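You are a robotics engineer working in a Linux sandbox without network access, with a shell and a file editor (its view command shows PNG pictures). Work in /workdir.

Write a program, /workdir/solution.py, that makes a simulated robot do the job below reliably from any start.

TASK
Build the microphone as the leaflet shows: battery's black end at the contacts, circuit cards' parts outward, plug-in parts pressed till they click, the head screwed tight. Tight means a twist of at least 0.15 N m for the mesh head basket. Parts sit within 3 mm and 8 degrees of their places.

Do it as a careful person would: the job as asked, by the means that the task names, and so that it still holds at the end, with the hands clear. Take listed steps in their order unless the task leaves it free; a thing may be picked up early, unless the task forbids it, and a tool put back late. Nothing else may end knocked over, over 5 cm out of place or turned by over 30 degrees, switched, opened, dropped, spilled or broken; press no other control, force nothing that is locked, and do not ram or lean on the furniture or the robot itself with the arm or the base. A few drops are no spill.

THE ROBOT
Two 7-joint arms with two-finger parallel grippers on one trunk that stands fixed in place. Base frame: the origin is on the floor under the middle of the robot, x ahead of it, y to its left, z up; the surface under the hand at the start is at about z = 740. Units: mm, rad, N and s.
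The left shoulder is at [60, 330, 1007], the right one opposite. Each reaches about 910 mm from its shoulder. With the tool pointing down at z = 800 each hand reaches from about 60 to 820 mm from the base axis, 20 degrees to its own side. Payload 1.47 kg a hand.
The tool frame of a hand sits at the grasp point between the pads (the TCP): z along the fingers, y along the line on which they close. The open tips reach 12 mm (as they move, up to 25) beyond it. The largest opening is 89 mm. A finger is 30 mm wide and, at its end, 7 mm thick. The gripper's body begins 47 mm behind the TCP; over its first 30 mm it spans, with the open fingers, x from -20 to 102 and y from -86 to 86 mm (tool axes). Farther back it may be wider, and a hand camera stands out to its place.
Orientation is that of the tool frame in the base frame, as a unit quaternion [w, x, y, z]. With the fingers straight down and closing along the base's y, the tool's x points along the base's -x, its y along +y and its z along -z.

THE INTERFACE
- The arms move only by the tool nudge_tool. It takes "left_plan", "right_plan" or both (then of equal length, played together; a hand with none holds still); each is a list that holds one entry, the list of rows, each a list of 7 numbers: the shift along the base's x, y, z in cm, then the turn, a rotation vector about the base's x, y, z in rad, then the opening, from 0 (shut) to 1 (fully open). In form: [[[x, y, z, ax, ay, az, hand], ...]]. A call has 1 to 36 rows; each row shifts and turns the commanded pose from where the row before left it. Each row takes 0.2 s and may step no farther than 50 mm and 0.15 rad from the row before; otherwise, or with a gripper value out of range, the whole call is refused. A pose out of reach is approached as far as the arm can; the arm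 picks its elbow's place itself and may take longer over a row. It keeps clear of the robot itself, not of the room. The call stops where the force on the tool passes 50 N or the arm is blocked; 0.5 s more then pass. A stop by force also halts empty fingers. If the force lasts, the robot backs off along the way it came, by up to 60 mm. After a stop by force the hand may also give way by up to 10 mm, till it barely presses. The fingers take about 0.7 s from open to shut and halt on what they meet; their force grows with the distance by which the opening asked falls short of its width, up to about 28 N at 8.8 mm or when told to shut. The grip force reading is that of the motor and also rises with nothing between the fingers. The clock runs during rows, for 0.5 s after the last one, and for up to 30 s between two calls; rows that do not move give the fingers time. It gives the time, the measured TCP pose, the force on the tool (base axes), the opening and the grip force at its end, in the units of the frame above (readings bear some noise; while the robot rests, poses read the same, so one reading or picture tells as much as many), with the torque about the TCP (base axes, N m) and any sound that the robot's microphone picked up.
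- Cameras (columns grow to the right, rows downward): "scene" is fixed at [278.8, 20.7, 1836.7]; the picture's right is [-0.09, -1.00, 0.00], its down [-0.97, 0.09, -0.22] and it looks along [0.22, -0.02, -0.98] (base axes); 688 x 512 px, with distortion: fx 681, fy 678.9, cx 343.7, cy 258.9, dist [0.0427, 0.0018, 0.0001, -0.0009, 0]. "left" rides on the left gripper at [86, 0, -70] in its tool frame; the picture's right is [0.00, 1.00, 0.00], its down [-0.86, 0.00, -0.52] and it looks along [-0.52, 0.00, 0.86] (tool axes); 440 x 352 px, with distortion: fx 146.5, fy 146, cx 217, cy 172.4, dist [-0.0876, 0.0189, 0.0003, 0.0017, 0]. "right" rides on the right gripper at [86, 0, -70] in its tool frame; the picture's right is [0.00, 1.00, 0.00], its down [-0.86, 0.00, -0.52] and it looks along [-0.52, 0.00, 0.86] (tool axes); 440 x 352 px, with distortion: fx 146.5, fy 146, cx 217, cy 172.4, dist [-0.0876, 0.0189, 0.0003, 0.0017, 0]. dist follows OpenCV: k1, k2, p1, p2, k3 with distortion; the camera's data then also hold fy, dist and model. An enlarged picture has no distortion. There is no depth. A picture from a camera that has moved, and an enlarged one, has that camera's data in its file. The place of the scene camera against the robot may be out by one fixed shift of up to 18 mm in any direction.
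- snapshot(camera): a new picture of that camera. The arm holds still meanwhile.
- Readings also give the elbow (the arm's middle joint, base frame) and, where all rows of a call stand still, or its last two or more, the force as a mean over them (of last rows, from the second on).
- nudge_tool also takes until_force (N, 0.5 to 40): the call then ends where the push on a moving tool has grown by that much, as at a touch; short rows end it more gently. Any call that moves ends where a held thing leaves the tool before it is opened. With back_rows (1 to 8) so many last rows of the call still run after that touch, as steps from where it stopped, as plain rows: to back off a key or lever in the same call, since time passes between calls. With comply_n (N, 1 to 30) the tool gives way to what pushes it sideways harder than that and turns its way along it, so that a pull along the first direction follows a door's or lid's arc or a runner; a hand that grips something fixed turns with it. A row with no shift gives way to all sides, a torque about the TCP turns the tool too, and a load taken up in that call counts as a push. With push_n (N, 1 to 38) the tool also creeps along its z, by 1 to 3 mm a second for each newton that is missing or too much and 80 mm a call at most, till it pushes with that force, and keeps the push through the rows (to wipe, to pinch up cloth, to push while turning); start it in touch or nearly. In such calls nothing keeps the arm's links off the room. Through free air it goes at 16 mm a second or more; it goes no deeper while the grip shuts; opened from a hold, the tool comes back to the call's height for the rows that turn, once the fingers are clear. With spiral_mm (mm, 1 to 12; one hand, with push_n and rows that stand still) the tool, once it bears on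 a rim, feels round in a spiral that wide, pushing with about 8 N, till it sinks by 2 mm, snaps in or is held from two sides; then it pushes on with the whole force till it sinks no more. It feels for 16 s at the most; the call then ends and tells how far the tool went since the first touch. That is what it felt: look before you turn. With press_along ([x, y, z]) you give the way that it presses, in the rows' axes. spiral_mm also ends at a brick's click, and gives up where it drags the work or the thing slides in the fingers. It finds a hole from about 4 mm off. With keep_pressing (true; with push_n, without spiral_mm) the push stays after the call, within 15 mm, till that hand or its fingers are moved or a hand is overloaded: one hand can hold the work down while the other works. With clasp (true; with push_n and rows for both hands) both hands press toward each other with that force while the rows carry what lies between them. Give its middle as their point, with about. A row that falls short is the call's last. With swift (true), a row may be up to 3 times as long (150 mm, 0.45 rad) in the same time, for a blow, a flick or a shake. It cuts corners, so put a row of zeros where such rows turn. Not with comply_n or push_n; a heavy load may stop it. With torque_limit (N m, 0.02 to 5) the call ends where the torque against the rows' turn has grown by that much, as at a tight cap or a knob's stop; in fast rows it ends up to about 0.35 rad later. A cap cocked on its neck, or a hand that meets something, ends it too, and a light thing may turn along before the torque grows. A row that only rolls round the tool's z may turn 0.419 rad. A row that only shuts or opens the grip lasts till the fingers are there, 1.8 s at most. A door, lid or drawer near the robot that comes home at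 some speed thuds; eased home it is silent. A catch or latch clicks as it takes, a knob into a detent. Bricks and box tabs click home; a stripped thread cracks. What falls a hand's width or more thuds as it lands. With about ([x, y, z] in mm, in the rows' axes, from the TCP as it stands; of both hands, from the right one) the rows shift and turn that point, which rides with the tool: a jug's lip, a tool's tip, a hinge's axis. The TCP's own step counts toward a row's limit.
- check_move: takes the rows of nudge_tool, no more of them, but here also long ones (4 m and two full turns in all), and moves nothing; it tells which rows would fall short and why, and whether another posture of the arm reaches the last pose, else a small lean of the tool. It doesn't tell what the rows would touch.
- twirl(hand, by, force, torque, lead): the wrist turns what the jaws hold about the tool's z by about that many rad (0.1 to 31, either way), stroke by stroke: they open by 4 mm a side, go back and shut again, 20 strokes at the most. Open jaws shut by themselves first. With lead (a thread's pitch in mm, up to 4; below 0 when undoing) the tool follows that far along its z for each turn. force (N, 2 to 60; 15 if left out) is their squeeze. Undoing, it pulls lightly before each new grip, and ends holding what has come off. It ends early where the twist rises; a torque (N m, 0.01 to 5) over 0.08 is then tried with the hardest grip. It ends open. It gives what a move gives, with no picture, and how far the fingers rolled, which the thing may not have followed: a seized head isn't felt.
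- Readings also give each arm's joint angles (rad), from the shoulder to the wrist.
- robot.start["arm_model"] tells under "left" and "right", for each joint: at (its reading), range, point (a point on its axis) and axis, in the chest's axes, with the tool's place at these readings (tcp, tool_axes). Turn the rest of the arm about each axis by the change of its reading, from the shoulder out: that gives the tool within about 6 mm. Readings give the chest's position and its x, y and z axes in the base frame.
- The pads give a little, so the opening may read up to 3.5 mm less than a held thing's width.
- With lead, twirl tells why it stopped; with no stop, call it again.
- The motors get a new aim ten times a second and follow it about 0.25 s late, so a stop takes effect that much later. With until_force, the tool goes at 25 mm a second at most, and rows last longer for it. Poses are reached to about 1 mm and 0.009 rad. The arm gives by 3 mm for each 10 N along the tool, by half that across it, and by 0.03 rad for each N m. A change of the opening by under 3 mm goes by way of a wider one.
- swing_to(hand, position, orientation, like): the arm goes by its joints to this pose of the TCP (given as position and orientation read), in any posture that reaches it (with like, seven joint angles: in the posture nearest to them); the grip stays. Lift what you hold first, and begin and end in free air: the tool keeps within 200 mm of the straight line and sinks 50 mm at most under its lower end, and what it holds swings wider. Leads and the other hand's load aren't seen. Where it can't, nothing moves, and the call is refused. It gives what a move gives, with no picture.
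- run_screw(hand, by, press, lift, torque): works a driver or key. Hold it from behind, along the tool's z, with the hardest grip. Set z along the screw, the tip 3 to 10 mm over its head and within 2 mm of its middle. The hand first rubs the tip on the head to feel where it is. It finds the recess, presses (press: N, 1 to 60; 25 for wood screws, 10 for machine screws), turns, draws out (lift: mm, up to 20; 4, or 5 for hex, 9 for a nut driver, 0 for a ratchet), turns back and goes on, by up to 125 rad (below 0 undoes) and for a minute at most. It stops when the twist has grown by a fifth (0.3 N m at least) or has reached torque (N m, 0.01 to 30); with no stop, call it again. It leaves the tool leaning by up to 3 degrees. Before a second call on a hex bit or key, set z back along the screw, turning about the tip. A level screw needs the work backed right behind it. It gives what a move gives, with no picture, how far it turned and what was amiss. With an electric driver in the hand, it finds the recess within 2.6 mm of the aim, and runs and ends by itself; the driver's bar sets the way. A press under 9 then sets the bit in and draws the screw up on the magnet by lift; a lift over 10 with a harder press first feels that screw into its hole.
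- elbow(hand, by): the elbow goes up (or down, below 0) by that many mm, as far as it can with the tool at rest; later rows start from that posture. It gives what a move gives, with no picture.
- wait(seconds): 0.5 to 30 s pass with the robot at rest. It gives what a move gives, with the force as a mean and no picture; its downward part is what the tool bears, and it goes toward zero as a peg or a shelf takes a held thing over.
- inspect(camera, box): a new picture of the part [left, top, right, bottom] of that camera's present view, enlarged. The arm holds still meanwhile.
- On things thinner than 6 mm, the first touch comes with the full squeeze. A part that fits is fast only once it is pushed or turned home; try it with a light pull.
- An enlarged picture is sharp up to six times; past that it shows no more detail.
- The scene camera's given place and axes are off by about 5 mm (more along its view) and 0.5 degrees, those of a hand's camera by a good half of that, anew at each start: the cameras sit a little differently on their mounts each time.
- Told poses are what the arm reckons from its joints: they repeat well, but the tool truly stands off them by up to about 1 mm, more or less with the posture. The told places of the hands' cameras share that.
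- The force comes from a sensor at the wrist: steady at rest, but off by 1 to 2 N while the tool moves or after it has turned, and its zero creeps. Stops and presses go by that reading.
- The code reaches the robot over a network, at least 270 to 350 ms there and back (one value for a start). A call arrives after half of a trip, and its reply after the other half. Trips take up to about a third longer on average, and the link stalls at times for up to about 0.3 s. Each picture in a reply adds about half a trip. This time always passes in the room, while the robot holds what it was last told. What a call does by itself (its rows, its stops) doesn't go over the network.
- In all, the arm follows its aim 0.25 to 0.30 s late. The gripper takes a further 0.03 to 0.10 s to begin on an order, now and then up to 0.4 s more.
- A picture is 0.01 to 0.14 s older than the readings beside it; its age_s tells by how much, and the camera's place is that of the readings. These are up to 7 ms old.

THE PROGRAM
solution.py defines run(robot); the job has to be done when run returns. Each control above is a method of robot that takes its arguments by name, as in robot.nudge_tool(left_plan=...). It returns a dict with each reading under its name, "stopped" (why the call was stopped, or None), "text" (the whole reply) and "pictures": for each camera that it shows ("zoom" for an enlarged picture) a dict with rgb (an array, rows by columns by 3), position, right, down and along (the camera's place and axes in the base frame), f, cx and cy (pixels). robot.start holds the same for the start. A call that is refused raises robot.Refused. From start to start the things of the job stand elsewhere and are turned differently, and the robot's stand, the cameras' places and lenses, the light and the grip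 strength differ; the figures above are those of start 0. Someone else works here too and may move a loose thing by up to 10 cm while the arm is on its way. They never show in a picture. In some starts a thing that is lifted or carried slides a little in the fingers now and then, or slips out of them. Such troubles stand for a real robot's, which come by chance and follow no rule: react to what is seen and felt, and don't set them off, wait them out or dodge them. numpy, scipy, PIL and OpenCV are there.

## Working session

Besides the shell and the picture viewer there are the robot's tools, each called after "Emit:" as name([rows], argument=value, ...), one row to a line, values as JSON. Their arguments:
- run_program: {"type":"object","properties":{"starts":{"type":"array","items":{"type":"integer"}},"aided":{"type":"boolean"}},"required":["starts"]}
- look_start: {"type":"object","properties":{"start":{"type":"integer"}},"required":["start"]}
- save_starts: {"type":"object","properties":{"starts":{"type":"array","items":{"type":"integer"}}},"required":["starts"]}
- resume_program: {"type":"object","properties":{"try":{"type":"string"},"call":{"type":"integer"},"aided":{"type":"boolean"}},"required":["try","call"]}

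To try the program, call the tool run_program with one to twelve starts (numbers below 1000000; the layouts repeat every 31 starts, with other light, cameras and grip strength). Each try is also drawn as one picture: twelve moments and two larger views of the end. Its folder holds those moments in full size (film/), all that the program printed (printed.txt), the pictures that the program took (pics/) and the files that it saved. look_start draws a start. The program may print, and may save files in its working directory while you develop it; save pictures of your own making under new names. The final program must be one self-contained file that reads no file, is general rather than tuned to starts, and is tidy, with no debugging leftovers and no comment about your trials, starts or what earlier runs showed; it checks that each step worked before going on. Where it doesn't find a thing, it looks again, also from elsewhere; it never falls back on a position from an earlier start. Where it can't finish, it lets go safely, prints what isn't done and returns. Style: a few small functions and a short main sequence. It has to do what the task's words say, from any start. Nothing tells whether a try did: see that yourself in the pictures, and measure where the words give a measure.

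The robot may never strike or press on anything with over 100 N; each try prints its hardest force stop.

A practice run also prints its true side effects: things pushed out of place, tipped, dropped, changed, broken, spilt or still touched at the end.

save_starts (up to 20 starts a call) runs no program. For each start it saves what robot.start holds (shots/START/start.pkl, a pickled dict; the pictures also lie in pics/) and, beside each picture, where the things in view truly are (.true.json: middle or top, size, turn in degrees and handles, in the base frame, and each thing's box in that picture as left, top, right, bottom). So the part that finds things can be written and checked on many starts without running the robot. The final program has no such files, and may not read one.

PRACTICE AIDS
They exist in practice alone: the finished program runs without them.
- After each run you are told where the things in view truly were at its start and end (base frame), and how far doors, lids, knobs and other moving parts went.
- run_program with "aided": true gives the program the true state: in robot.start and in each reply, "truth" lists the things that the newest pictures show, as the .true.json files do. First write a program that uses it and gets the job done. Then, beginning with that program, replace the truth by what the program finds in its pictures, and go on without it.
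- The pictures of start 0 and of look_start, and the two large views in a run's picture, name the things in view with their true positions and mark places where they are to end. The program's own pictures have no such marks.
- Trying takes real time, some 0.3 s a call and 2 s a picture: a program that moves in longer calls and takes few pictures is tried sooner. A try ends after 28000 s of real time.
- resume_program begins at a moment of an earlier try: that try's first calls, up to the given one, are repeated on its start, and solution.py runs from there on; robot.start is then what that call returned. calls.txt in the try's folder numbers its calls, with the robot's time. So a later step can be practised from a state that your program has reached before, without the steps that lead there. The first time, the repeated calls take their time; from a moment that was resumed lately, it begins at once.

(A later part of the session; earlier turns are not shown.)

```bash
cd /workdir; cat src/i_job.py
```

```text
# ---------------------------------------------------------------- where a part comes from and where it goes

def clear_height(bench, step):
    """How far above its seat a part must hang to clear what is built."""
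    points = place(inverse(step.seat), bench.base.shape.points)
    return points[norm(points[:, :2]) < norm(SHAPES[step.kind].corners[:, :2]).max() + 3, 2].max()


def source_site(bench, part):
    return Site(bench.space(part), part.pose @ likenesses(part.kind), 25, 35, (20, 12, 6))


def skew_site(bench, part):
    """The source, for grips that are a little askew; a loose part comes round to them as the fingers shut."""
    steps = np.random.default_rng(bench.surveys).uniform(-1, 1, (500, 6)) * [5, 5, 0, 0.27, 0.27, 0.27]
    poses = [nudged(T, step, part.shape.centre) for T, step in zip(itertools.cycle(part.pose @ likenesses(part.kind)), steps)]
    return Site(bench.space(part), poses, 15, 25, (20, 13), 3 + 10 * norm(steps[:, 3:]) ** 2)


def seat_site(bench, part, step):
    likes = likenesses(part.kind)[:None if any(hand.load for hand in bench.hands) else 24]
    poses = [bench.base.pose @ shifted(step.seat, drop * Z) @ likes for drop in step.drops]
    return Site(bench.space(part), np.vstack(poses), clear_height(bench, step) - step.drops[0] + 15, 0, (8,),
                np.repeat(2.5 * np.arange(len(poses)), len(likes)))


def relay_sites(bench, part, step):
    """Sites on the mat where a part may be laid down, to be taken again with a better grip."""
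    likes, lying = likenesses(part.kind), np.array(rests(part.kind)[::3] + rests(part.kind)[-1:])
    costs = np.array([0.3 * wobble(part.kind, T) - 0.5 * T[2, 2] for T in lying])
    lying, costs = lying[costs < 6], costs[costs < 6]
    for spot in bench.free_spots(part):
        site = Site(bench.space(part), (spot @ lying[:, None] @ likes).reshape(-1, 4, 4), 35, 0, (10,))
        onward = onward_costs(bench.hands, grips(part.kind), site, seat_site(bench, part, step)).reshape(len(lying), -1)
        site.costs = np.repeat(costs + np.minimum(onward.min(axis=1), 20 - 4 * lying[:, 2, 2]), len(likes))
        log('relay spot', spot[:3, 3], 'onward', np.isfinite(onward.min(axis=1)).sum(), 'of', len(lying), onward.min()) #DEV
        yield site


def first_plan(hands, families, sites, *before):
    """The best plan for the first of these sites that has a good one, else the best of all."""
    plans = []
    for site in sites:
        plans += filter(None, [best_plan(hands, families, *before, site)])
        if plans and plans[-1].cost < 18:
            break
    return cheapest(plans)


def takings(bench, hand, part, step):
    """The plans with which this hand could set in a card that it takes from the other hand."""
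    return all_plans(hand, grips(part.kind) + corner_grips(), seat_site(bench, part, step))


def roundabout_plans(bench, part, step):
    """Plans to take a part for a new grip: a card by way of the other hand, any other by way of the mat."""
    source = source_site(bench, part)
    if part.kind != "card":
        return [first_plan(bench.hands, grips(part.kind), relay_sites(bench, part, step), source)]
    return [best_pass(bench.space(part), all_plans(hand, grips(part.kind) + corner_grips(), source),
                      takings(bench, hand.other, part, step))[0] for hand in bench.hands]


def cheapest(plans):
    return min(filter(None, plans), key=lambda plan: plan.cost, default=None)


def choose(bench, step):
    """The part to take for this step and the plan for it; a twin is left for the step that it suits better."""
    parts = [part for part in bench.loose if part.kind == step.kind]
    steps = [other for other in STEPS if other.kind == step.kind][-len(parts):]
    plans = [[best_plan(bench.hands, grips(step.kind), source_site(bench, part), seat_site(bench, part, other))
              for other in steps] for part in parts]
    first, *_ = min(itertools.permutations(range(len(parts))), key=lambda order: sum(
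        plans[k][turn_].cost if plans[k][turn_] else 30 for turn_, k in enumerate(order)))
    part, plan = parts[first], plans[first][0]
    if plan is None or plan.cost > 14:
        plan = cheapest([plan, *roundabout_plans(bench, part, step)])
    if plan is None and part.examined and part not in bench.in_holders:
        plan = best_plan(bench.hands, grips(part.kind), skew_site(bench, part))
    return part, plan


# ---------------------------------------------------------------- taking

@contextlib.contextmanager
def remembering(hand, stand):
    """Makes later plans avoid a stand at which something went wrong."""
    try:
        yield
    except Setback:
        hand.failed_at.append(stand.pose)
        raise


@contextlib.contextmanager
def backing_out(hand, opening, stand):
    """Opens the hand and draws it back to a stand if something goes wrong."""
    try:
        yield
    except Setback:
        hand.load = None
        hand.grip(opening)
        hand.line(stand, 12)
        raise


def stand_off(space, goal, opening):
    """The nearest pose behind goal in which the open hand is clear of everything."""
    options = [backed(goal, distance) for distance in range(20, 130, 8)]
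    mouth = balls((-10, 10), np.linspace(-0.5, 0.5, 7) * opening, tip(opening) - np.array([3, 20]), 3)
    return options[np.argmax(space.beside(carried(options, np.vstack([hand_balls(opening), mouth]))) > 8)]


def look_at(bench, thing):
    """Brings a hand to where it sees a thing from near; gives the hand and two views."""
    centre, space, leans = thing.centre, bench.space(), itertools.product(range(0, 360, 30), (-40, -15, 0, 25, 50))
    tools = np.array([backed(pose(centre) @ turn(Z, yaw) @ turn(Y, lean) @ DOWN, 45 + thing.shape.radius) for yaw, lean in leans])
    options = [(hand, *reach_costs(hand, space, tools, 20)) for hand in bench.hands]
    room = room_costs(space, tools, 60, 60)
    hand, costs, joints = min(options, key=lambda option: (option[1] + room).min())
    k = np.argmin(costs + room)
    if not np.isfinite(costs[k] + room[k]):
        raise Setback("no hand gets near the %s" % thing.kind)
    stand = Stand(tools[k], joints[k], 60)
    hand.failed_at.append(stand.pose)
    return hand, bench.use(hand).two_views(space, stand, centre + thing.shape.radius * np.vstack([np.eye(3), -np.eye(3)]))[0]


def check_hold(hand):
    """Sees where the part sits in the fingers now, unless they hide it."""
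    part, closing, held = hand.load, hand.pose[:3, 1], place(hand.pose, (tip(hand.width) - 6) * Z)
    foot = part.corners[part.shape.corners[:, 2] < 20]
    views = [hand.view(points).unblocked(1) for points in (part.corners, foot)[:1 + (part.shape.radius > 35)]]
    if support(part.shape, part.pose, views)[1] < 15:
        return log('hold hidden', hand.opening) #DEV
        return
    level = unit(np.cross(closing, Z + 0.01 * X))
    axes = np.c_[level, closing, np.cross(level, closing)]

    def fitted(T, shift, tilt, reach):
        T = fit(part.shape, T, views, trust(shift, tilt, axes, held - place(T, part.shape.centre)), reach=reach)
        return Guess(support(part.shape, T, views)[0], T, 0)

    steady, slid = fitted(part.pose, (0.4, 0.3, 0.5), (0.6, 1.5, 0.6), 2.0), [part.pose]
    if steady.score < 0.5:
        views = [hand.view(part.corners, 25).unblocked(1)]
        slid = [nudged(part.pose, np.r_[-fall * Z, swing * closing], place(inverse(part.pose), held))
                for fall in (-14, -7, 0, 7) for swing in np.radians(range(-60, 61, 15))]
    slid = max((fitted(T, (1, 0.3, 4), (0.6, 10, 0.6), 8.0) for T in slid), key=lambda guess: guess.score)
    askew = fitted(slid.pose, (1, 0.3, 2), 5, 8.0)
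    best, _ = max(zip((steady, slid, askew), (0, 0.08, 0.13)), key=lambda pair: pair[0].score - pair[1])
    log('hold %.2f %.2f %.2f' % (steady.score, slid.score, askew.score), hand.opening, difference(hand.grasp, inverse(hand.pose) @ best.pose, part.shape.centre) * [1, 1, 1, 57, 57, 57]) #DEV
    dumpview(views[0], 'hold_%d' % CALLS[0], kind=part.kind, T=best.pose, T1=slid.pose, T0=part.pose) #DEV
    if best.score < 0.3:
        hand.misses = np.inf
        raise Setback("the %s is not held as it should be" % part.kind)
    part.pose, hand.grasp = best.pose, inverse(hand.pose) @ best.pose


def close_on(hand, part, goal, width):
    """Moves the open fingers in to goal and shuts them on the part."""
    hand.line(goal, 6, until_force=6)
    log('at part', difference(goal, hand.pose)[:3], hand.force) #DEV
    short, points = norm(hand.pose[:3, 3] - goal[:3, 3]), place(inverse(hand.pose) @ part.pose, part.shape.points)
    if short > 3:
        if short > 7 or np.all(points[np.abs(points[:, 0]) < 13, 2] > tip(width) - 6):
            raise Setback("the fingers did not get round the %s" % part.kind)
        hand.line(backed(hand.aim, 1))
    hand.grip(0)
    if not hand.spans(width):
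        raise Setback("the fingers did not close on the %s" % part.kind)


def draw_up(hand, height, force):
    """Raises the held part, slowly at first; tells whether it came free with less than this force."""
    start = hand.aim
    for rise, stride in ((3, 0.6), (height, 6)):
        hand.line(shifted(start, rise * Z), stride, until_force=force)
        if hand.stopped:
            return False
    return True


def lift_out(bench, hand):
    """Raises the held part till it is clear of its surroundings."""
    part, heights = hand.load, np.arange(22, 100, 8)
    points = place(part.pose, part.shape.points[::3])
    gaps = bench.space().beside(carried([pose(height * Z) for height in heights], np.c_[points, np.zeros(len(points))]))
    part.fast = not draw_up(hand, heights[np.argmax(gaps > 3)], 8)
    if part.fast:
        part.lost_at, part.pose = part.centre, None
        raise Setback("the %s did not come free" % part.kind)


def seize(hand, part, plan, stand, goal):
    """Goes in from stand to goal and grips the part; if that fails, the hand lets go and draws back."""
    end = place(plan.grip, tip(plan.width) * Z)
    hand.arrive(stand, tip(plan.width) * Z, goal[:3, 2])
    with backing_out(hand, plan.stand.opening, stand):
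        close_on(hand, part, shifted(hand.aim, goal[:3, 3] - stand[:3, 3]), plan.width)
    play = difference(inverse(plan.grip), inverse(hand.pose) @ part.pose, end)
    hand.load, hand.grasp, hand.width = part, nudged(inverse(plan.grip), play * [1, 0, 1, 0, 1, 0], end), plan.width
    hand.misses = 0


def take(bench, part, plan):
    """Looks at the part and picks it up, unless it lies otherwise than the plan had it."""
    hand, (goal, _, opening) = bench.use(plan.hand), plan.stand
    part.pose = seen = nearest_likeness(part.kind, part.pose, goal @ inverse(plan.grip))
    stand, grip = plan.stand._replace(pose=stand_off(bench.space(), goal, opening)), inverse(seen) @ goal
    bench.examine(hand, part, *hand.two_views(bench.space(), stand, part.corners))
    change, goal = difference(seen, part.pose, part.shape.centre), part.pose @ grip
    room = room_costs(bench.space(part), goal[None], plan.width, opening, 0.7)[0]
    if norm(change[:3]) > 8 or norm(change[3:]) > 0.2 or not np.isfinite(room):
        return
    stand = stand_off(bench.space(), goal, opening)
    seize(hand, part, plan, stand, goal)
    bench.in_holders.pop(part, None)
    with backing_out(hand, opening, stand):
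        lift_out(bench, hand)
    check_hold(hand)


def hand_over(bench, giving, taking):
    """Passes the held part to the other hand."""
    giver, taker, part = giving.hand, taking.hand, giving.hand.load
    giver.travel(bench.space(), giving.stand.pose, giving.stand.joints)
    bench.parked.discard(taker)
    taker.grip(taking.stand.opening)
    taker.travel(bench.space(), backed(taking.stand.pose, 45), taking.stand.joints)
    views, others = [taker.view(part.corners)], [(hand_shape(round(giver.opening)), giver.pose)]
    part.pose = fit(part.shape, part.pose, views, trust(1.0, 0.7), others, 2.0)
    log('hand over', difference(giver.pose @ giver.grasp, part.pose, part.shape.centre), support(part.shape, part.pose, views, others)); dumpview(views[0], 'over_%d' % CALLS[0], kind=part.kind, T=part.pose) #DEV
    seize(taker, part, taking, backed(part.pose @ taking.grip, 35), part.pose @ taking.grip)
    let_go(giver, giving.stand.opening)
    bench.use(taker)
    check_hold(taker)


def seek(bench, part, step):
    """Looks for a lost part, by turns where a survey would miss it and all over the bench; gives it if it is in place."""
    seat, known = bench.base.pose @ step.seat, [thing.pose[:3, 3] for thing in bench.things()]
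    holders = [bench.mat @ T for kind, T in HELD if kind == part.kind]
    hideouts = [T for T in holders if norm(known - T[:3, 3]).min() > 10] + [seat]
    if part.lost_at is not None:
        part.leads, part.lost_at = [T for T in hideouts if norm((T[:3, 3] - part.lost_at)[:2]) < 45], None
    if not part.leads:
        part.leads = hideouts
        return bench.survey()
    part.pose, part.examined = part.leads.pop(), False
    log('lead', part.kind, shortpose(part.pose)) #DEV
    if norm(part.pose[:3, 3] - seat[:3, 3]) < 20:
        check_seat(bench, look_at(bench, part)[0], part, step, 9 if step.kind == "basket" else 3)
        return part if part.fast or not step.clicks else None


def fetch(bench, step):
    """Picks up the step's part, or looks for it."""
    for part in bench.loose:
        if part.kind == step.kind and part.pose is None:
            return seek(bench, part, step)
    part, plan = choose(bench, step)
    if plan:
        log('=====', part.kind, plan.hand.name, '%.1f' % plan.cost, plan.width, place(plan.grip, [0, 0, tip(plan.width)]), 'lean %.0f' % angle(plan.grip[:3, 2], -Z), 'slope %.0f' % angle(plan.stand.pose[:3, 2], -Z), plan.stand.opening) #DEV
        with remembering(plan.hand, plan.stand):
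            take(bench, part, plan)
    elif not part.examined:
        part.examined = True
        hand, views = look_at(bench, part)
        bench.examine(hand, part, views)
    else:
        bench.lose(part)
        raise Setback("there is no room to take the %s" % part.kind)


# ---------------------------------------------------------------- putting

def let_go(hand, opening):
    """Opens the fingers and draws them back."""
    part, hand.load = hand.load, None
    hand.grip(opening)
    depth = tip(opening) - place(inverse(hand.pose), part.corners)[:, 2].min()
    hand.line(backed(hand.aim, np.clip(depth, 0, 50) + 20), 12)


def set_down(bench, hand, stand):
    """Lays the held part on the mat."""
    part = hand.load
    hand.travel(bench.space(), shifted(stand.pose, 25 * Z), stand.joints)
    planned = part.pose
    check_hold(hand)
    if norm(difference(planned, part.pose)[3:]) > 0.2:
        raise Setback("the %s has shifted in the fingers" % part.kind)
    way = part.corners[:, 2].min() - bench.mat[2, 3]
    hand.line(shifted(hand.aim, -(way + 1.5) * Z), 4, until_force=4)
    log('set down', part.kind, part.corners[:, 2].min() - bench.mat[2, 3], shortpose(part.pose)) #DEV
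< truncated lines 300-312 >
...ange(0, 360, 30) for lean in (0, 30)])
    costs, joints = reach_costs(hand, space, tools, -height + 25)
    k = np.argmin(costs + room_costs(space, pose((30 - height) * Z) @ tools, hand.width, hand.width + 10))
    hand.travel(space, tools[k], joints[k])
    hand.line(shifted(hand.aim, (2 - space.above(carried([hand.aim], hand_balls(hand.width)))[0]) * Z), 6, until_force=4)
    let_go(hand, hand.width + 10)
    part.pose = None


def height_above(bench, part, step):
    return (inverse(bench.base.pose @ step.seat) @ part.pose)[2, 3]


def move_to_height(bench, hand, step, height, stride, **options):
    """Moves the held part straight up or down, as the desk base stands, to this height above its seat."""
    way = (height - height_above(bench, hand.load, step)) * bench.base.pose[:3, 2]
    return hand.line(shifted(hand.aim, way), stride, **options)


def tap_in(bench, hand, step):
    """Taps the held part gently on the rim, a little aside each time, till it dips in."""
    move_to_height(bench, hand, step, step.entry + 3.5, 4, until_force=3)
    start, start_height = hand.aim, height_above(bench, hand.load, step)
    rim, pitch, aside, drift = -np.inf, 0.3 if step.kind == "card" else 0.45, 0, 0
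    for count in range(1, 26):
        free = move_to_height(bench, hand, step, step.entry - 6, 0.7, until_force=2.5)
        height = height_above(bench, hand.load, step)
        rim = max(rim, height)
        log('tap', count, 'height %.1f' % (height - step.entry), difference(bench.base.pose @ step.seat, hand.load.pose)[:2], hand.force) #DEV
        if free or height < max(rim - 3, step.entry - 3):
            return
        drift += 0.4 * (difference(start, hand.pose, hand.grasp[:3, 3])[:3] - aside) * [1, 1, 0]
        aside = pitch * np.sqrt(count) * turn(Z, 137.5 * count)[:3, 0]
        if not hand.line(shifted(start, aside - drift + (rim + 1.5 - start_height) * Z), 2, until_force=4):
            return


def feel_home(bench, hand, step, drop):
    """Lowers the held part to drop above its seat and presses it if need be; tells whether it got there."""
    part = hand.load

    def left():
        return height_above(bench, part, step) - drop

    if step.entry > drop:
        tap_in(bench, hand, step)
    free = not bench.clicked and move_to_height(bench, hand, step, drop - 1, 4, until_force=4)
    log('touch: left %.1f of %.1f' % (left(), step.entry - drop), hand.force) #DEV
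    if free and not drop and move_to_height(bench, hand, step, -6, 1, until_force=3):
        return bench.clicked
    if left() > 3 and step.kind == "basket":
        return False
    if not bench.clicked and left() > 3:
        dumpview(hand.view(part.corners), 'touch_%d' % CALLS[0], kind=part.kind, T=part.pose) #DEV
        hand.push(14 if step.clicks else 10, spiral_mm=3)
    elif not drop:
        hand.push(7)
    for force in (14, 22, 30) if step.clicks else ():
        if not bench.clicked and -6 < left() < step.entry - 2:
            hand.push(force)
    if norm(hand.force) > 10:
        hand.push(4)
    log('pushed: left %.1f' % left(), bench.sounds, hand.force, difference(bench.base.pose @ step.seat, part.pose) * [1, 1, 1, 57, 57, 57]) #DEV
    return bench.clicked if step.clicks else left() < 3


def insert(bench, hand, step, stand):
    """Carries the held part to its place and sets it in; tells whether it went home."""
    part, base, clear = hand.load, bench.base, clear_height(bench, step)
    off = inverse(base.pose @ step.seat) @ stand.pose @ hand.grasp
    like = nearest_likeness(part.kind, np.eye(4), off)
    hand.grasp, drop = hand.grasp @ inverse(like), round(off[2, 3] - like[2, 3])
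    part.pose = hand.pose @ hand.grasp

    def above(height):
        return base.pose @ shifted(step.seat, height * Z) @ inverse(hand.grasp)

    mouth = place(base.pose @ step.seat, lathe((min(part.shape.size[0], 50) + 10, step.entry)))
    wide, close = hand.two_views(bench.space(), stand._replace(pose=above(clear + 14)),
                                 place(base.pose, SHAPES["base"].corners), mouth)
    check_hold(hand)
    bench.refit_base(wide, close)
    if not np.isfinite(room_costs(bench.space(), above(drop)[None], hand.width, stand.opening, 1.5)[0]):
        raise Setback("the %s has shifted in the fingers" % part.kind)
    hand.line(above(clear + 11), until_force=8)
    hand.arrive(above(clear + 3), hand.grasp[:3, 3], -base.pose[:3, 2])
    if not feel_home(bench, hand, step, drop):
        height = height_above(bench, part, step)
        if draw_up(hand, clear + 14 - height, 7 if height < drop + 4 else 12):
            return False
    let_go(hand, stand.opening)
    return True


def seen_at_seat(bench, hand, part, step, views):
    """The pose in which a part shows in its seat or on top of it; None if it does not."""
    base, shape, heights = bench.base, part.shape, list(range(0, step.entry + 6, 6))
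    wide = [hand.view(place(base.pose, SHAPES["base"].corners))]
    base.pose = fit(base.shape, base.pose, wide + list(views), trust((5, 5, 0.3), (0.1, 0.1, 2)), bench.others(base, part), 8.0)
    others, seat = bench.others(part), base.pose @ step.seat
    fits = [fit(shape, shifted(seat, height * Z), views, trust((0.5, 0.5, 3), 2), others, 4.0) for height in heights]
    doubts = [0.04 * (height > 0) + 0.0015 * height for height in heights]
    if support(shape, fits[0], views, others)[0] < 0.45 or shape.size[2] < 20:
        sights = bench.sights([(hand, view) for view in views], place(seat, shape.centre), part)
        poses = [shifted(T, (height + 3) * Z) for T in leanings(shape, seat) for height in heights[:1] + heights[-2:]]
        fits += [T for T in fit_likeliest(shape, poses, sights, others) if judge(shape, T, sights, others).quality > 0.2]
        doubts += [0.1] * (len(fits) - len(heights))
    shares, lengths = np.array([support(shape, T, views, others) for T in fits]).T
    shares = shares * np.minimum(1, 1.3 * lengths / (lengths[0] + 1)) - doubts
    T = fits[np.argmax(shares)]
    log('SEAT', part.kind, np.round(shares, 2), difference(seat, T, part.shape.centre) * [1, 1, 1, 57, 57, 57], truthrel(part.kind, step.seat)) #DEV
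    dumpview(views[-1], 'seat_%d' % CALLS[0], kind=part.kind, T=T) #DEV
    return T if max(shares) > 0.45 else None


def check_seat(bench, hand, part, step, highest):
    """Makes sure that a part sits upright and no higher than this above its seat, from a second place if in doubt."""
    def sits():
        return part.pose is not None and height_above(bench, part, step) < highest and angle(part.pose[:3, 2], Z) < 6

    seat = bench.base.pose @ step.seat
    part.pose = first = seen_at_seat(bench, hand, part, step, [hand.view(place(seat, part.shape.corners))])
    if not sits():
        part.pose = seat if first is None else first
        hand, views = look_at(bench, part)
        second = seen_at_seat(bench, hand, part, step, views)
        part.pose = first if second is None else second
    if not sits():
        raise Setback("the %s does not sit in its place" % part.kind)


def leave_snapped(bench, loaded, step):
    """Lets go of a part that snapped in before it was pressed; it is then sought at its seat."""
    part = next(part for part in bench.loose if part.kind == step.kind)
    for hand in loaded:
        let_go(hand, hand.width + 8)
    part.fast, part.pose, part.lost_at = True, None, place(bench.base.pose, step.seat[:3, 3])
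    bench.sounds.clear()


def regrip(bench, hand, step, held):
    """Passes a card to the other hand, or lays the part down, so that it can be gripped anew."""
    part, met, plan = hand.load, None, None
    if hand.misses < 7 and part.kind == "card":
        giving = Plan(0, hand, held.poses[0], held.width, None)
        _, met = best_pass(bench.space(), [giving], takings(bench, hand.other, part, step))
    elif hand.misses < 7:
        plan = first_plan([hand], [held], relay_sites(bench, part, step))
    if met:
        log('===== hand over', ['%.1f slope %.0f' % (p.width, angle(p.stand.pose[:3, 2], -Z)) for p in met]) #DEV
        with remembering(hand.other, met[1].stand):
            hand_over(bench, *met)
    elif plan:
        log('===== relay', part.kind, '%.1f' % plan.cost, 'slope %.0f' % angle(plan.stand.pose[:3, 2], -Z)) #DEV
        with remembering(hand, plan.stand):
            set_down(bench, hand, plan.stand)
    else:
        log('===== put away', part.kind) #DEV
        put_away(bench, hand)


def deliver(bench, hand, step):
    """Sets the held part in and gives it, unless this grip won't do."""
    part, held = bench.use(hand).load, Grips(inverse(hand.grasp)[None], np.zeros(1), hand.width)
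    site = seat_site(bench, part, step)
    site.slack, hand.misses = 1.0, hand.misses + 1
    plan = best_plan([hand], [held], site) if hand.misses < 4 else None
    if not plan:
        return regrip(bench, hand, step, held)
    with remembering(hand, plan.stand):
        if not insert(bench, hand, step, plan.stand):
            raise Setback("the %s does not go in" % part.kind)
        if step.clicks and not bench.clicked:
            raise Setback("the %s has not clicked" % part.kind)
    if not step.clicks:
        check_seat(bench, hand, part, step, 9 if step.kind == "basket" else 3)
    log('SEATED', part.kind, truthrel(part.kind, step.seat) if hand.view(part.corners) else 0) #DEV
    return part


# ---------------------------------------------------------------- screwing the head on

TWIST = 0.28  # N m with which the basket is screwed tight


def screw_grip(lean):
    """The tool's pose in the basket's frame."""
    return pose(42 * Z) @ turn(Y, lean) @ DOWN


def screw_plan(bench, basket):
    """The hand, its lean and its stand at the start of the easiest stroke of 120 degrees round the basket."""
    space, options = bench.space(basket), []
    for hand, lean in itertools.product(bench.hands, (0, -12, 12, -25, 25, -40, 40)):
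        tools = np.array([basket.pose @ turn(Z, -yaw) @ screw_grip(lean) for yaw in range(0, 360, 8)])
        costs, joints = reach_costs(hand, space, tools, 10, 50)
        costs += room_costs(space, tools, 51, 66) + 9 * (np.abs(joints - np.roll(joints, 1, axis=0)).max(axis=1) > 1)
        worst = np.max([np.roll(costs, -k) for k in range(16)], axis=0)
        options.append((worst.min(), hand, lean, Stand(tools[worst.argmin()], joints[worst.argmin()], 66)))
    cost, *plan = min(options, key=lambda option: option[0])
    log('screw plan', cost, plan[0].name, plan[1]) #DEV
    if not np.isfinite(cost):
        raise Setback("no hand reaches the basket")
    return plan


def tighten(hand, stroke, twist):
    """Turns bit by bit with the hardest grip; tells whether the twist got high enough."""
    hand.grip(0)
    for degrees in np.arange(1.3, 36, 1.3):
        hand.glide([stroke(degrees)])
        log('   tighten %.1f %.3f' % (degrees, twist()), hand.force) #DEV
        if twist() > TWIST:
            return True
    return False


def screw_tight(bench, basket, step):
    """Screws the basket down stroke by stroke; gives True once it is tight and seen in its place."""
    basket.pose = bench.base.pose @ shifted(step.seat, 4 * Z)
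    hand, lean, stand = screw_plan(bench, basket)
    with remembering(bench.use(hand), stand):
        views, = hand.two_views(bench.space(), stand._replace(pose=backed(stand.pose, 65)), basket.corners)
        seen = fit(basket.shape, basket.pose, views, trust(2, 0.2), bench.others(basket), 4.0)
        log('basket seen', difference(basket.pose, seen), support(basket.shape, seen, views, bench.others(basket))) #DEV
        start, basket.pose = shifted(stand.pose, difference(basket.pose, seen, 42 * Z)[:3]), seen
        hand.arrive(start, np.zeros(3), start[:3, 2])
        start, axis, idle = hand.aim, basket.pose[:3, 2], hand.torque

        def stroke(degrees):
            return nudged(start, np.r_[-degrees / 120 * axis, -np.radians(degrees) * axis])

        def twist():
            return (hand.torque - idle) @ axis

        tight = firm = False
        for count in range(30):
            idle = hand.torque
            if firm:
                tight, firm = tighten(hand, stroke, twist), False
            else:
                hand.grip(45)
                firm = not hand.glide([stroke(degrees) for degrees in range(8, 121, 8)], torque_limit=0.13) or twist() > 0.12
            log('stroke', count, 'twist %.3f' % twist(), hand.force, hand.opening, hand.stopped[:70]) #DEV
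            gripped = hand.opening > 46
            hand.grip(stand.opening)
            if tight or not gripped or not hand.line(start):
                break
        hand.line(backed(hand.aim, 65), 12)
        if not tight:
            raise Setback("the basket is not tight yet")
    check_seat(bench, hand, basket, step, 3.5)
    return True


# ---------------------------------------------------------------- the job

TRIES = 40  # for each step of the leaflet


def persist(bench, action, *arguments):
    """Repeats an action, whatever goes wrong in between, till it gives a result."""
    for _ in range(TRIES):
        try:
            result = action(bench, *arguments)
            if result:
                return result
        except bench.setbacks as setback:
            print(setback)
            log('SETBACK', setback) #DEV
    raise Setback("giving up")


def prepare(bench):
    """Gets to know the bench and the cameras."""
    if bench.base.pose is None:
        bench.uncalibrated = sorted(bench.first_look(), key=lambda pair: norm(pair[0].arm.shoulder - bench.base.centre))
    while bench.uncalibrated:
        bench.calibrate(*bench.uncalibrated[-1])
        bench.uncalibrated.pop()
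    bench.survey()
    return bench.surveys > 1 or all(part.pose is not None for part in bench.loose)


def advance(bench, step):
    """Does the next thing toward a step of the leaflet; gives the part once it sits in its place."""
    loaded = [hand for hand in bench.hands if hand.load]
    if step.clicks and bench.clicked:
        return leave_snapped(bench, loaded, step)
    if bench.stale:
        return bench.survey()
    return deliver(bench, loaded[0], step) if loaded else fetch(bench, step)


def build(bench, step):
    part = persist(bench, advance, step)
    if step.kind == "basket":
        persist(bench, screw_tight, part, step)
    bench.build_in(part, step.seat)


def withdraw(bench):
    """Lays down what is still held and takes the hands out of the way."""
    for hand in bench.hands:
        if hand.load:
            put_away(bench, hand)
        bench.park(hand)
    return True


def run(robot):
    bench, steps = Bench(robot), list(STEPS)
    with contextlib.suppress(Setback):
        persist(bench, prepare)
        while steps:
            build(bench, steps[0])
            steps.pop(0)
    with contextlib.suppress(Setback):
        if bench.base.pose is not None:
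            persist(bench, withdraw)
    print("Not done: " + ", ".join(step.kind for step in steps) if steps else "The microphone is built.")
```

```bash
cd /workdir; sed -n 295,316p src/i_job.py; cat src/f_hand.py
```

```text
    if norm(difference(planned, part.pose)[3:]) > 0.2:
        raise Setback("the %s has shifted in the fingers" % part.kind)
    way = part.corners[:, 2].min() - bench.mat[2, 3]
    hand.line(shifted(hand.aim, -(way + 1.5) * Z), 4, until_force=4)
    log('set down', part.kind, part.corners[:, 2].min() - bench.mat[2, 3], shortpose(part.pose)) #DEV
    if part.corners[:, 2].min() > bench.mat[2, 3] + 6:
        bench.stale = True
        raise Setback("something is in the way of the %s" % part.kind)
    let_go(hand, stand.opening)
    part.pose, part.examined = settle(part.kind, part.pose, bench.floor), False


def put_away(bench, hand):
    """Lowers the held part to the mat by feel, however it sits in the fingers."""
    part, space, spot = hand.load, bench.space(), bench.free_spots(hand.load)[0]
    height = 2 * part.shape.radius + 30
    tools = np.array([spot @ pose(height * Z) @ turn(Z, yaw) @ turn(Y, lean) @ DOWN
                      for yaw in range(0, 360, 30) for lean in (0, 30)])
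    costs, joints = reach_costs(hand, space, tools, -height + 25)
    k = np.argmin(costs + room_costs(space, pose((30 - height) * Z) @ tools, hand.width, hand.width + 10))
    hand.travel(space, tools[k], joints[k])
    hand.line(shifted(hand.aim, (2 - space.above(carried([hand.aim], hand_balls(hand.width)))[0]) * Z), 6, until_force=4)
# Shifts in the tool's frame for a second look, the best first.
ASIDE = [(-80, 0, -10), (-75, 0, -45), (-40, 55, -20), (-40, -55, -20), (-60, 0, -80), (0, 60, -30), (0, -60, -30),
         (50, 0, -30), (0, 0, -60)]


class Space:
    """The room above a floor that some things, given by points on them, leave free."""

    def __init__(self, points, floor):
        self.tree, self.floor = cKDTree(points), floor

    def plus(self, points):
        return Space(np.vstack([self.tree.data, points]), self.floor)

    def above(self, spheres):
        """The least gap between each set of balls and the mat or table."""
        centres, radii = spheres[..., :3], spheres[..., 3]
        return (centres[..., 2] - radii - self.floor.height(centres, radii + 1)).min(axis=-1)

    def beside(self, spheres, enough=25.0):
        """The least gap between each set of balls and the things, up to enough."""
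        centres, radii = spheres[..., :3], spheres[..., 3]
        gaps = np.empty(radii.shape)
        for group in (radii < 10, radii >= 10):
            if group.any():
                reach = radii[group].max() + enough
                gaps[group] = self.tree.query(centres[group], distance_upper_bound=reach)[0] - radii[group]
        return np.minimum(gaps.min(axis=-1), enough)

    def gap(self, spheres, enough=25.0):
        return np.minimum(self.above(spheres), self.beside(spheres, enough))


def carried(poses, spheres):
    """The balls, given in the tool's frame, at each of the tool's poses."""
    poses = np.asarray(poses)
    centres = np.einsum("nij,kj->nki", poses[:, :3, :3], spheres[:, :3]) + poses[:, None, :3, 3]
    return np.concatenate([centres, np.broadcast_to(spheres[:, 3:], (*centres.shape[:2], 1))], axis=2)


def between(A, B, step):
    """Poses on the straight way from A to B, at most step mm and 0.1 rad apart."""
    change = difference(A, B)
    count = int(np.ceil(max(norm(change[:3]) / step, norm(change[3:]) / 0.1, 1e-6)))
    return [nudged(A, change * k / count) for k in range(1, count + 1)]


def lens_matrix(f, centre):
    return np.array([[f, 0, centre[0]], [0, f, centre[1]], [0, 0, 1]])


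def camera_pose(picture):
    axes = np.c_[picture["right"], picture["down"], picture["along"]]
    return pose(picture["position"], Rotation.from_matrix(axes).as_matrix())


class Hand:
    """One arm with its gripper and camera."""

    def __init__(self, robot, name, sounds):
        self.robot, self.name, self.sounds = robot, name, sounds
        self.side = 1 if name == "left" else -1
        self.arm = Linkage(robot.start["arm_model"][name], np.array(robot.start["chest position"]))
        self.lens = robot.start["pictures"][name]
        self.mount = CAMERA
        self.other = self.load = self.grasp = self.width = self.white = None
        self.asked, self.failed_at, self.misses = WIDE, [], 0
        self.note(robot.start)
        self.aim = self.pose

    def note(self, reply):
        w, *xyz = reply[self.name + "_orientation"]
        self.pose = pose(reply[self.name + "_position"], Rotation.from_quat([*xyz, w]).as_matrix())
        self.joints = np.array(reply[self.name + "_joint angles"])
        self.opening = reply[self.name + "_opening"]
        self.force = np.array(reply[self.name + "_wrist_force"])
        self.torque = np.array(reply[self.name + "_wrist_torque"])
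        self.stopped = reply.get("stopped") or ""
        self.listen(reply)
        if self.load:
            self.load.pose = self.pose @ self.grasp
        self.reply = reply #DEV

    def listen(self, reply):
        self.sounds += re.findall("snap|pop", str(reply.get("heard")))
        return reply

    def spans(self, width):
        """Whether the fingers stand as they would on a thing of this width."""
        return max(width - 4.5, 0.9) < self.opening < width + 3

    def glide(self, poses, **options):
        """Moves through these poses; tells whether the last one was reached without a stop."""
        for first in range(0, len(poses), 36):
            chunk, rows = poses[first:first + 36], []
            for A, B in zip([self.aim, *chunk], chunk):
                change = difference(A, B)
                rows.append([*map(float, change[:3] / 10), *map(float, change[3:]), float(self.asked / WIDE)])
            self.note(self.robot.nudge_tool(**{self.name + "_plan": [rows]}, **options))
            miss = difference(self.pose, chunk[-1])
            self.aim = self.pose if self.stopped or norm(miss[:3]) > 2 or norm(miss[3:]) > 0.02 else chunk[-1]
            if self.load and ("left the tool" in self.stopped or self.opening < max(self.width - 6, 0.9)):
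                part, self.load = self.load, None
                part.lost_at, part.pose = part.centre, None
                raise Setback("the %s slipped out of the fingers" % part.kind)
            if self.stopped or norm(miss[:3]) > 8 or norm(miss[3:]) > 0.06:
                log('   short', miss, self.joints) if not self.stopped else 0 #DEV
                return False
        return True

    def line(self, goal, step=25.0, **options):
        return self.glide(between(self.aim, goal, step), **options)

    def arrive(self, goal, point, way):
        """Comes to goal from 8 mm back along way, so that this point of the tool is off by little across it."""
        offset = np.zeros(3)
        for _ in range(4):
            poses = between(self.aim, shifted(goal, offset - 8 * way), 12) + [shifted(goal, offset)]
            if not self.glide(poses, until_force=8):
                raise Setback("the %s hand did not get to its place: %s" % (self.name, self.stopped))
            miss = place(goal, point) - place(self.pose, point)
            miss -= way * (miss @ way)
            log('   arrive miss', miss) #DEV
            if norm(miss) < 0.35:
                break
            offset += miss

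    def push(self, force, **options):
        """Presses straight down."""
        self.glide([self.aim] * 8, push_n=float(force), press_along=[0, 0, -1], **options)
        log('   push', force, options, self.force) #DEV
        self.aim = self.pose

    def grip(self, opening):
        self.asked = float(np.clip(opening, 0, WIDE))
        self.glide([self.aim])

    def balls(self):
        """The hand with what it holds."""
        points = place(self.grasp, self.load.shape.skin[::5, :3]) if self.load else np.zeros((0, 3))
        return np.vstack([hand_balls(self.opening), np.c_[points, np.zeros(len(points))]])

    def bulk(self):
        """Points round the whole arm as it stands, with its hand and its load."""
        points = self.arm.forward(self.joints[None])[1]
        upper_arm = [(*self.arm.shoulder, 150), (*points[0, [0, 3]].mean(axis=0), 80)]
        return cloud(np.vstack([carried([self.pose], self.balls())[0], self.arm.link_balls(points)[0], upper_arm]))

    def gaps(self, space, q):
        """How much room the arm and its load have in each of these postures."""
        poses, points, _ = self.arm.forward(q)
        spheres = np.concatenate([carried(poses, self.balls()), self.arm.link_balls(points)], axis=1)
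        return np.minimum(norm(poses[:, :2, 3] - self.arm.shoulder[:2]) - 150, space.gap(spheres))

    def way_out(self, space, q):
        """The posture near q from which the hand can rise most freely."""
        T = self.arm.forward(q[None])[0][0]
        ways = [-T[:3, 2]] + [turn(Z, yaw)[:3, 0] + 0.2 * Z for yaw in range(0, 360, 45)]
        shifts = np.array([np.zeros(3)] + [distance * way for distance in (30, 65, 110) for way in ways])
        exits, _ = self.arm.solve([shifted(T, shift) for shift in shifts], q)
        tops, _ = self.arm.solve([shifted(T, shift + 150 * Z) for shift in shifts], exits)
        gaps = [self.gaps(space, np.vstack([np.linspace(q, a, 8)[1:], np.linspace(a, b, 10)])).min() for a, b in zip(exits, tops)]
        return exits[np.argmax(np.minimum(gaps, 15) - 0.03 * norm(shifts))]

    def ways(self, space, ends):
        """Ways in joint space between two postures, as rows of joint angles; the likeliest first."""
        poses = self.arm.forward(ends)[0]
        low = space.above(carried(poses, self.balls()))
        wanted = np.maximum(min(0.6 * norm(poses[0, :3, 3] - poses[1, :3, 3]) - 40, 70 if self.load else 110) - low, 0)

        @functools.cache
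        def foot(end, sidestep):
            return self.way_out(space, ends[end]) if sidestep else ends[end]

        @functools.cache
        def raised(end, sidestep, lift):
            T = self.arm.forward(foot(end, sidestep)[None])[0][0]
            inward = unit((self.arm.shoulder - T[:3, 3]) * [1, 1, 0])
            goals = [shifted(T, lift * (Z + share * inward)) for share in (0, 0.3, 0.6, 1)]
            options, ok = self.arm.solve(goals, foot(end, sidestep))
            return [foot(end, sidestep), options[ok.argmax()]]

        lifts = sorted(itertools.product((0, 50, 110, 180, 260), repeat=2), key=lambda pair: np.abs(pair - wanted).sum())
        for detour, sidestep, (first, last) in itertools.product((False, True), (False, True), lifts):
            stops = [ends[0], *raised(0, sidestep, first), *raised(1, sidestep, last)[::-1], ends[1]]
            if detour:
                stops.insert(3, np.r_[(stops[2][0] + stops[3][0]) / 2, -0.4, 0, 2.0, 0, 1.5, (stops[2][6] + stops[3][6]) / 2])
            yield np.vstack([np.linspace(a, b, int(np.abs((b - a) / [1, 1, 1, 1, 2, 2, 3]).max() / 0.015) + 2)
                             for a, b in zip(stops, stops[1:])])

    def route(self, space, goal):
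        """A way to the posture goal with ample room, or else the least cramped one that will do."""
        ends = np.array([self.arm.solve([self.pose], self.joints)[0][0], goal])
        end_gaps, end_places, options = self.gaps(space, ends), self.arm.forward(ends)[0][:, :3, 3], []
        for way in self.ways(space, ends):
            from_ends = norm(self.arm.forward(way)[0][:, None, :3, 3] - end_places)
            least = np.minimum(5, (end_gaps - 3 + 0.03 * from_ends).min(axis=1))
            if np.all(self.gaps(space, way[::5]) >= least[::5]):
                gaps = self.gaps(space, way)
                lack = (np.minimum(18, (np.minimum(end_gaps, 18) - 3 + 0.15 * from_ends).min(axis=1)) - gaps).max()
                if lack <= 0:
                    return way
                options += [(lack + len(way) / 30, way)] * bool(np.all(gaps >= least))
        if not options:
            raise Setback("no free way for the %s hand" % self.name)
        log('   cramped route', min(o[0] for o in options)) #DEV
        return min(options, key=lambda option: option[0])[1]

    def rows_along(self, space, way, goal):
        """Poses along a way in joint space, from the present aim to goal; the less room, the slower."""
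        poses = self.arm.forward(way)[0]
        start, end = difference(poses[0], self.aim), difference(poses[-1], goal)
        poses = [nudged(T, start + share * (end - start)) for T, share in zip(poses, np.linspace(0, 1, len(way)))]
        speeds = np.clip(self.gaps(space, way) / 25, 0.4, 1) ** 2 * (0.75 if self.load else 1.0)
        cost = [max(norm(change[:3]) / 42, norm(change[3:]) / 0.13, np.abs(b - a).max() / 0.16) / speed
                for change, a, b, speed in zip(map(difference, poses, poses[1:]), way, way[1:], speeds)]
        spent = np.r_[0, np.cumsum(cost)]
        marks = np.interp(np.linspace(0, spent[-1], int(spent[-1]) + 2)[1:], spent, np.arange(len(way)))
        return [nudged(poses[k], (mark - k) * difference(poses[k], poses[k + 1]))
                for mark, k in zip(marks, np.minimum(marks.astype(int), len(way) - 2))]

    def travel(self, space, goal, like=None):
        """Goes round the things to the pose goal, in an easy posture or in one like this."""
        (joints,), (reached,) = self.arm.solve([goal], like)
        space = space.plus(self.other.bulk())
        for _ in range(3 * reached):
            done = self.glide(self.rows_along(space, self.route(space, joints), goal))
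            log('   went', done, self.joints, 'wrist off' if np.abs(self.joints - joints)[4:].max() > 0.8 else '') #DEV
            if done:
                return
            if self.stopped and "left the tool" not in self.stopped:
                break
        raise Setback("the %s hand did not get through: %s" % (self.name, self.stopped or "out of reach"))

    def swing(self, goal):
        """Goes by the joints to the pose goal, through free air."""
        x, y, z, w = Rotation.from_matrix(goal[:3, :3]).as_quat()
        self.note(self.robot.swing_to(hand=self.name, position=goal[:3, 3].tolist(), orientation=[w, x, y, z],
                                      like=self.arm.solve([goal])[0][0].tolist()))
        self.aim = self.pose

    def pixels(self, points):
        """Where points show in the camera's plain picture."""
        local, (k1, k2, *_) = place(inverse(self.pose @ self.mount), points), self.lens["dist"]
        flat = local[..., :2] / np.maximum(local[..., 2:], 1.0)
        off = np.minimum(np.sum(flat ** 2, axis=-1, keepdims=True), 3)
        return np.array([self.lens["cx"], self.lens["cy"]]) + self.lens["f"] * flat * (1 + k1 * off + k2 * off ** 2)

    def zoom(self, middle, half):
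        """The enlarged view of a box of the plain picture."""
        size = np.array(self.lens["rgb"].shape[1::-1])
        half = np.minimum(half * size / size[1], size / 2)
        middle = np.clip(middle, half, size - half)
        corners = [int(round(v)) for v in (*(middle - half), *(middle + half))]
        picture = self.listen(self.robot.inspect(camera=self.name, box=corners))["pictures"]["zoom"]
        self.pose = pose(self.pose[:3, 3], camera_pose(picture)[:3, :3] @ CAMERA[:3, :3].T)
        view = View(picture["rgb"], self.pose @ self.mount, picture["f"], (picture["cx"], picture["cy"]), self.pose,
                    self.opening)
        if self.load:
            view.blockers.append((self.load.shape, self.pose @ self.grasp))
        return view

    def view(self, points, margin=10.0):
        """An enlarged view that shows these points."""
        uv = self.pixels(np.vstack([points + margin * way for way in (X, -X, Y, -Y)]))
        low, high = uv.min(axis=0), uv.max(axis=0)
        return self.zoom((low + high) / 2, max(29.0, *((high - low) / [2.5, 2])))

    def two_views(self, space, stand, *point_sets):
        """Views of each set of points, first from beside a stand and then from the stand itself."""
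        options = np.array([stand.pose @ pose(shift) for shift in ASIDE] + [stand.pose])
        postures, ok = self.arm.solve(options, stand.joints)
        spheres = np.vstack([self.balls(), finger_balls(stand.opening)])
        free = np.flatnonzero(ok[:-1] & (space.gap(carried(options[:-1], spheres)) > 14))
        views = []
        for k in (*free[:1], -1):
            self.travel(space, options[k], postures[k])
            if not self.load and self.asked != stand.opening:
                self.grip(stand.opening)
            views.append([self.view(points) for points in point_sets])
        return list(zip(*views))

    def overview(self, low, high):
        """The table between two corners (x, y) as seen from here, pieced together from enlarged views."""
        eye, scale = (self.pose @ self.mount)[:3, 3], 1.6
        camera, f = pose(eye, -np.array([Y, X, Z])), scale * (eye[2] - TABLE)
        centre, size = scale * (high - eye[:2])[::-1], (scale * (high - low)).astype(int)[::-1]

        def laid(view):
            warp = lens_matrix(f, centre) @ camera[:3, :3].T @ view.camera[:3, :3]
            warp = warp @ np.linalg.inv(lens_matrix(view.f, view.centre))
            whole = cv2.warpPerspective(np.ones(view.rgb.shape[:2], np.float32), warp, size) > 0.999
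            return cv2.warpPerspective(view.rgb, warp, size).astype(np.float32), whole

        uv = self.pixels(np.array([(x, y, TABLE) for x, y in itertools.product(*np.linspace(low, high, 30).T)]))
        uv = np.clip(uv, 0, self.lens["rgb"].shape[1::-1])
        span = np.ptp(uv, axis=0)
        counts = np.ceil(span / [80, 63]).astype(int)
        plain = self.zoom(np.zeros(2), np.inf)
        wide, _ = laid(plain)
        canvas = wide.copy()
        for cell in itertools.product(*map(range, counts)):
            middle = uv.min(axis=0) + (np.array(cell) + 0.5) * span / counts
            if np.any(np.all(np.abs(uv - middle) < span / counts / 2, axis=1)):
                tile, whole = laid(self.zoom(middle, 35.0))
                lit = whole & (wide[..., 1] > 0.8 * np.median(wide[whole, 1]))
                canvas[whole] = tile[whole] * np.median((wide[lit] + 1) / (tile[lit] + 1))
        view = View(np.minimum(canvas, 255).astype(np.uint8), camera, f, centre, self.pose, self.opening)
        view.blockers = plain.blockers
        return view
```

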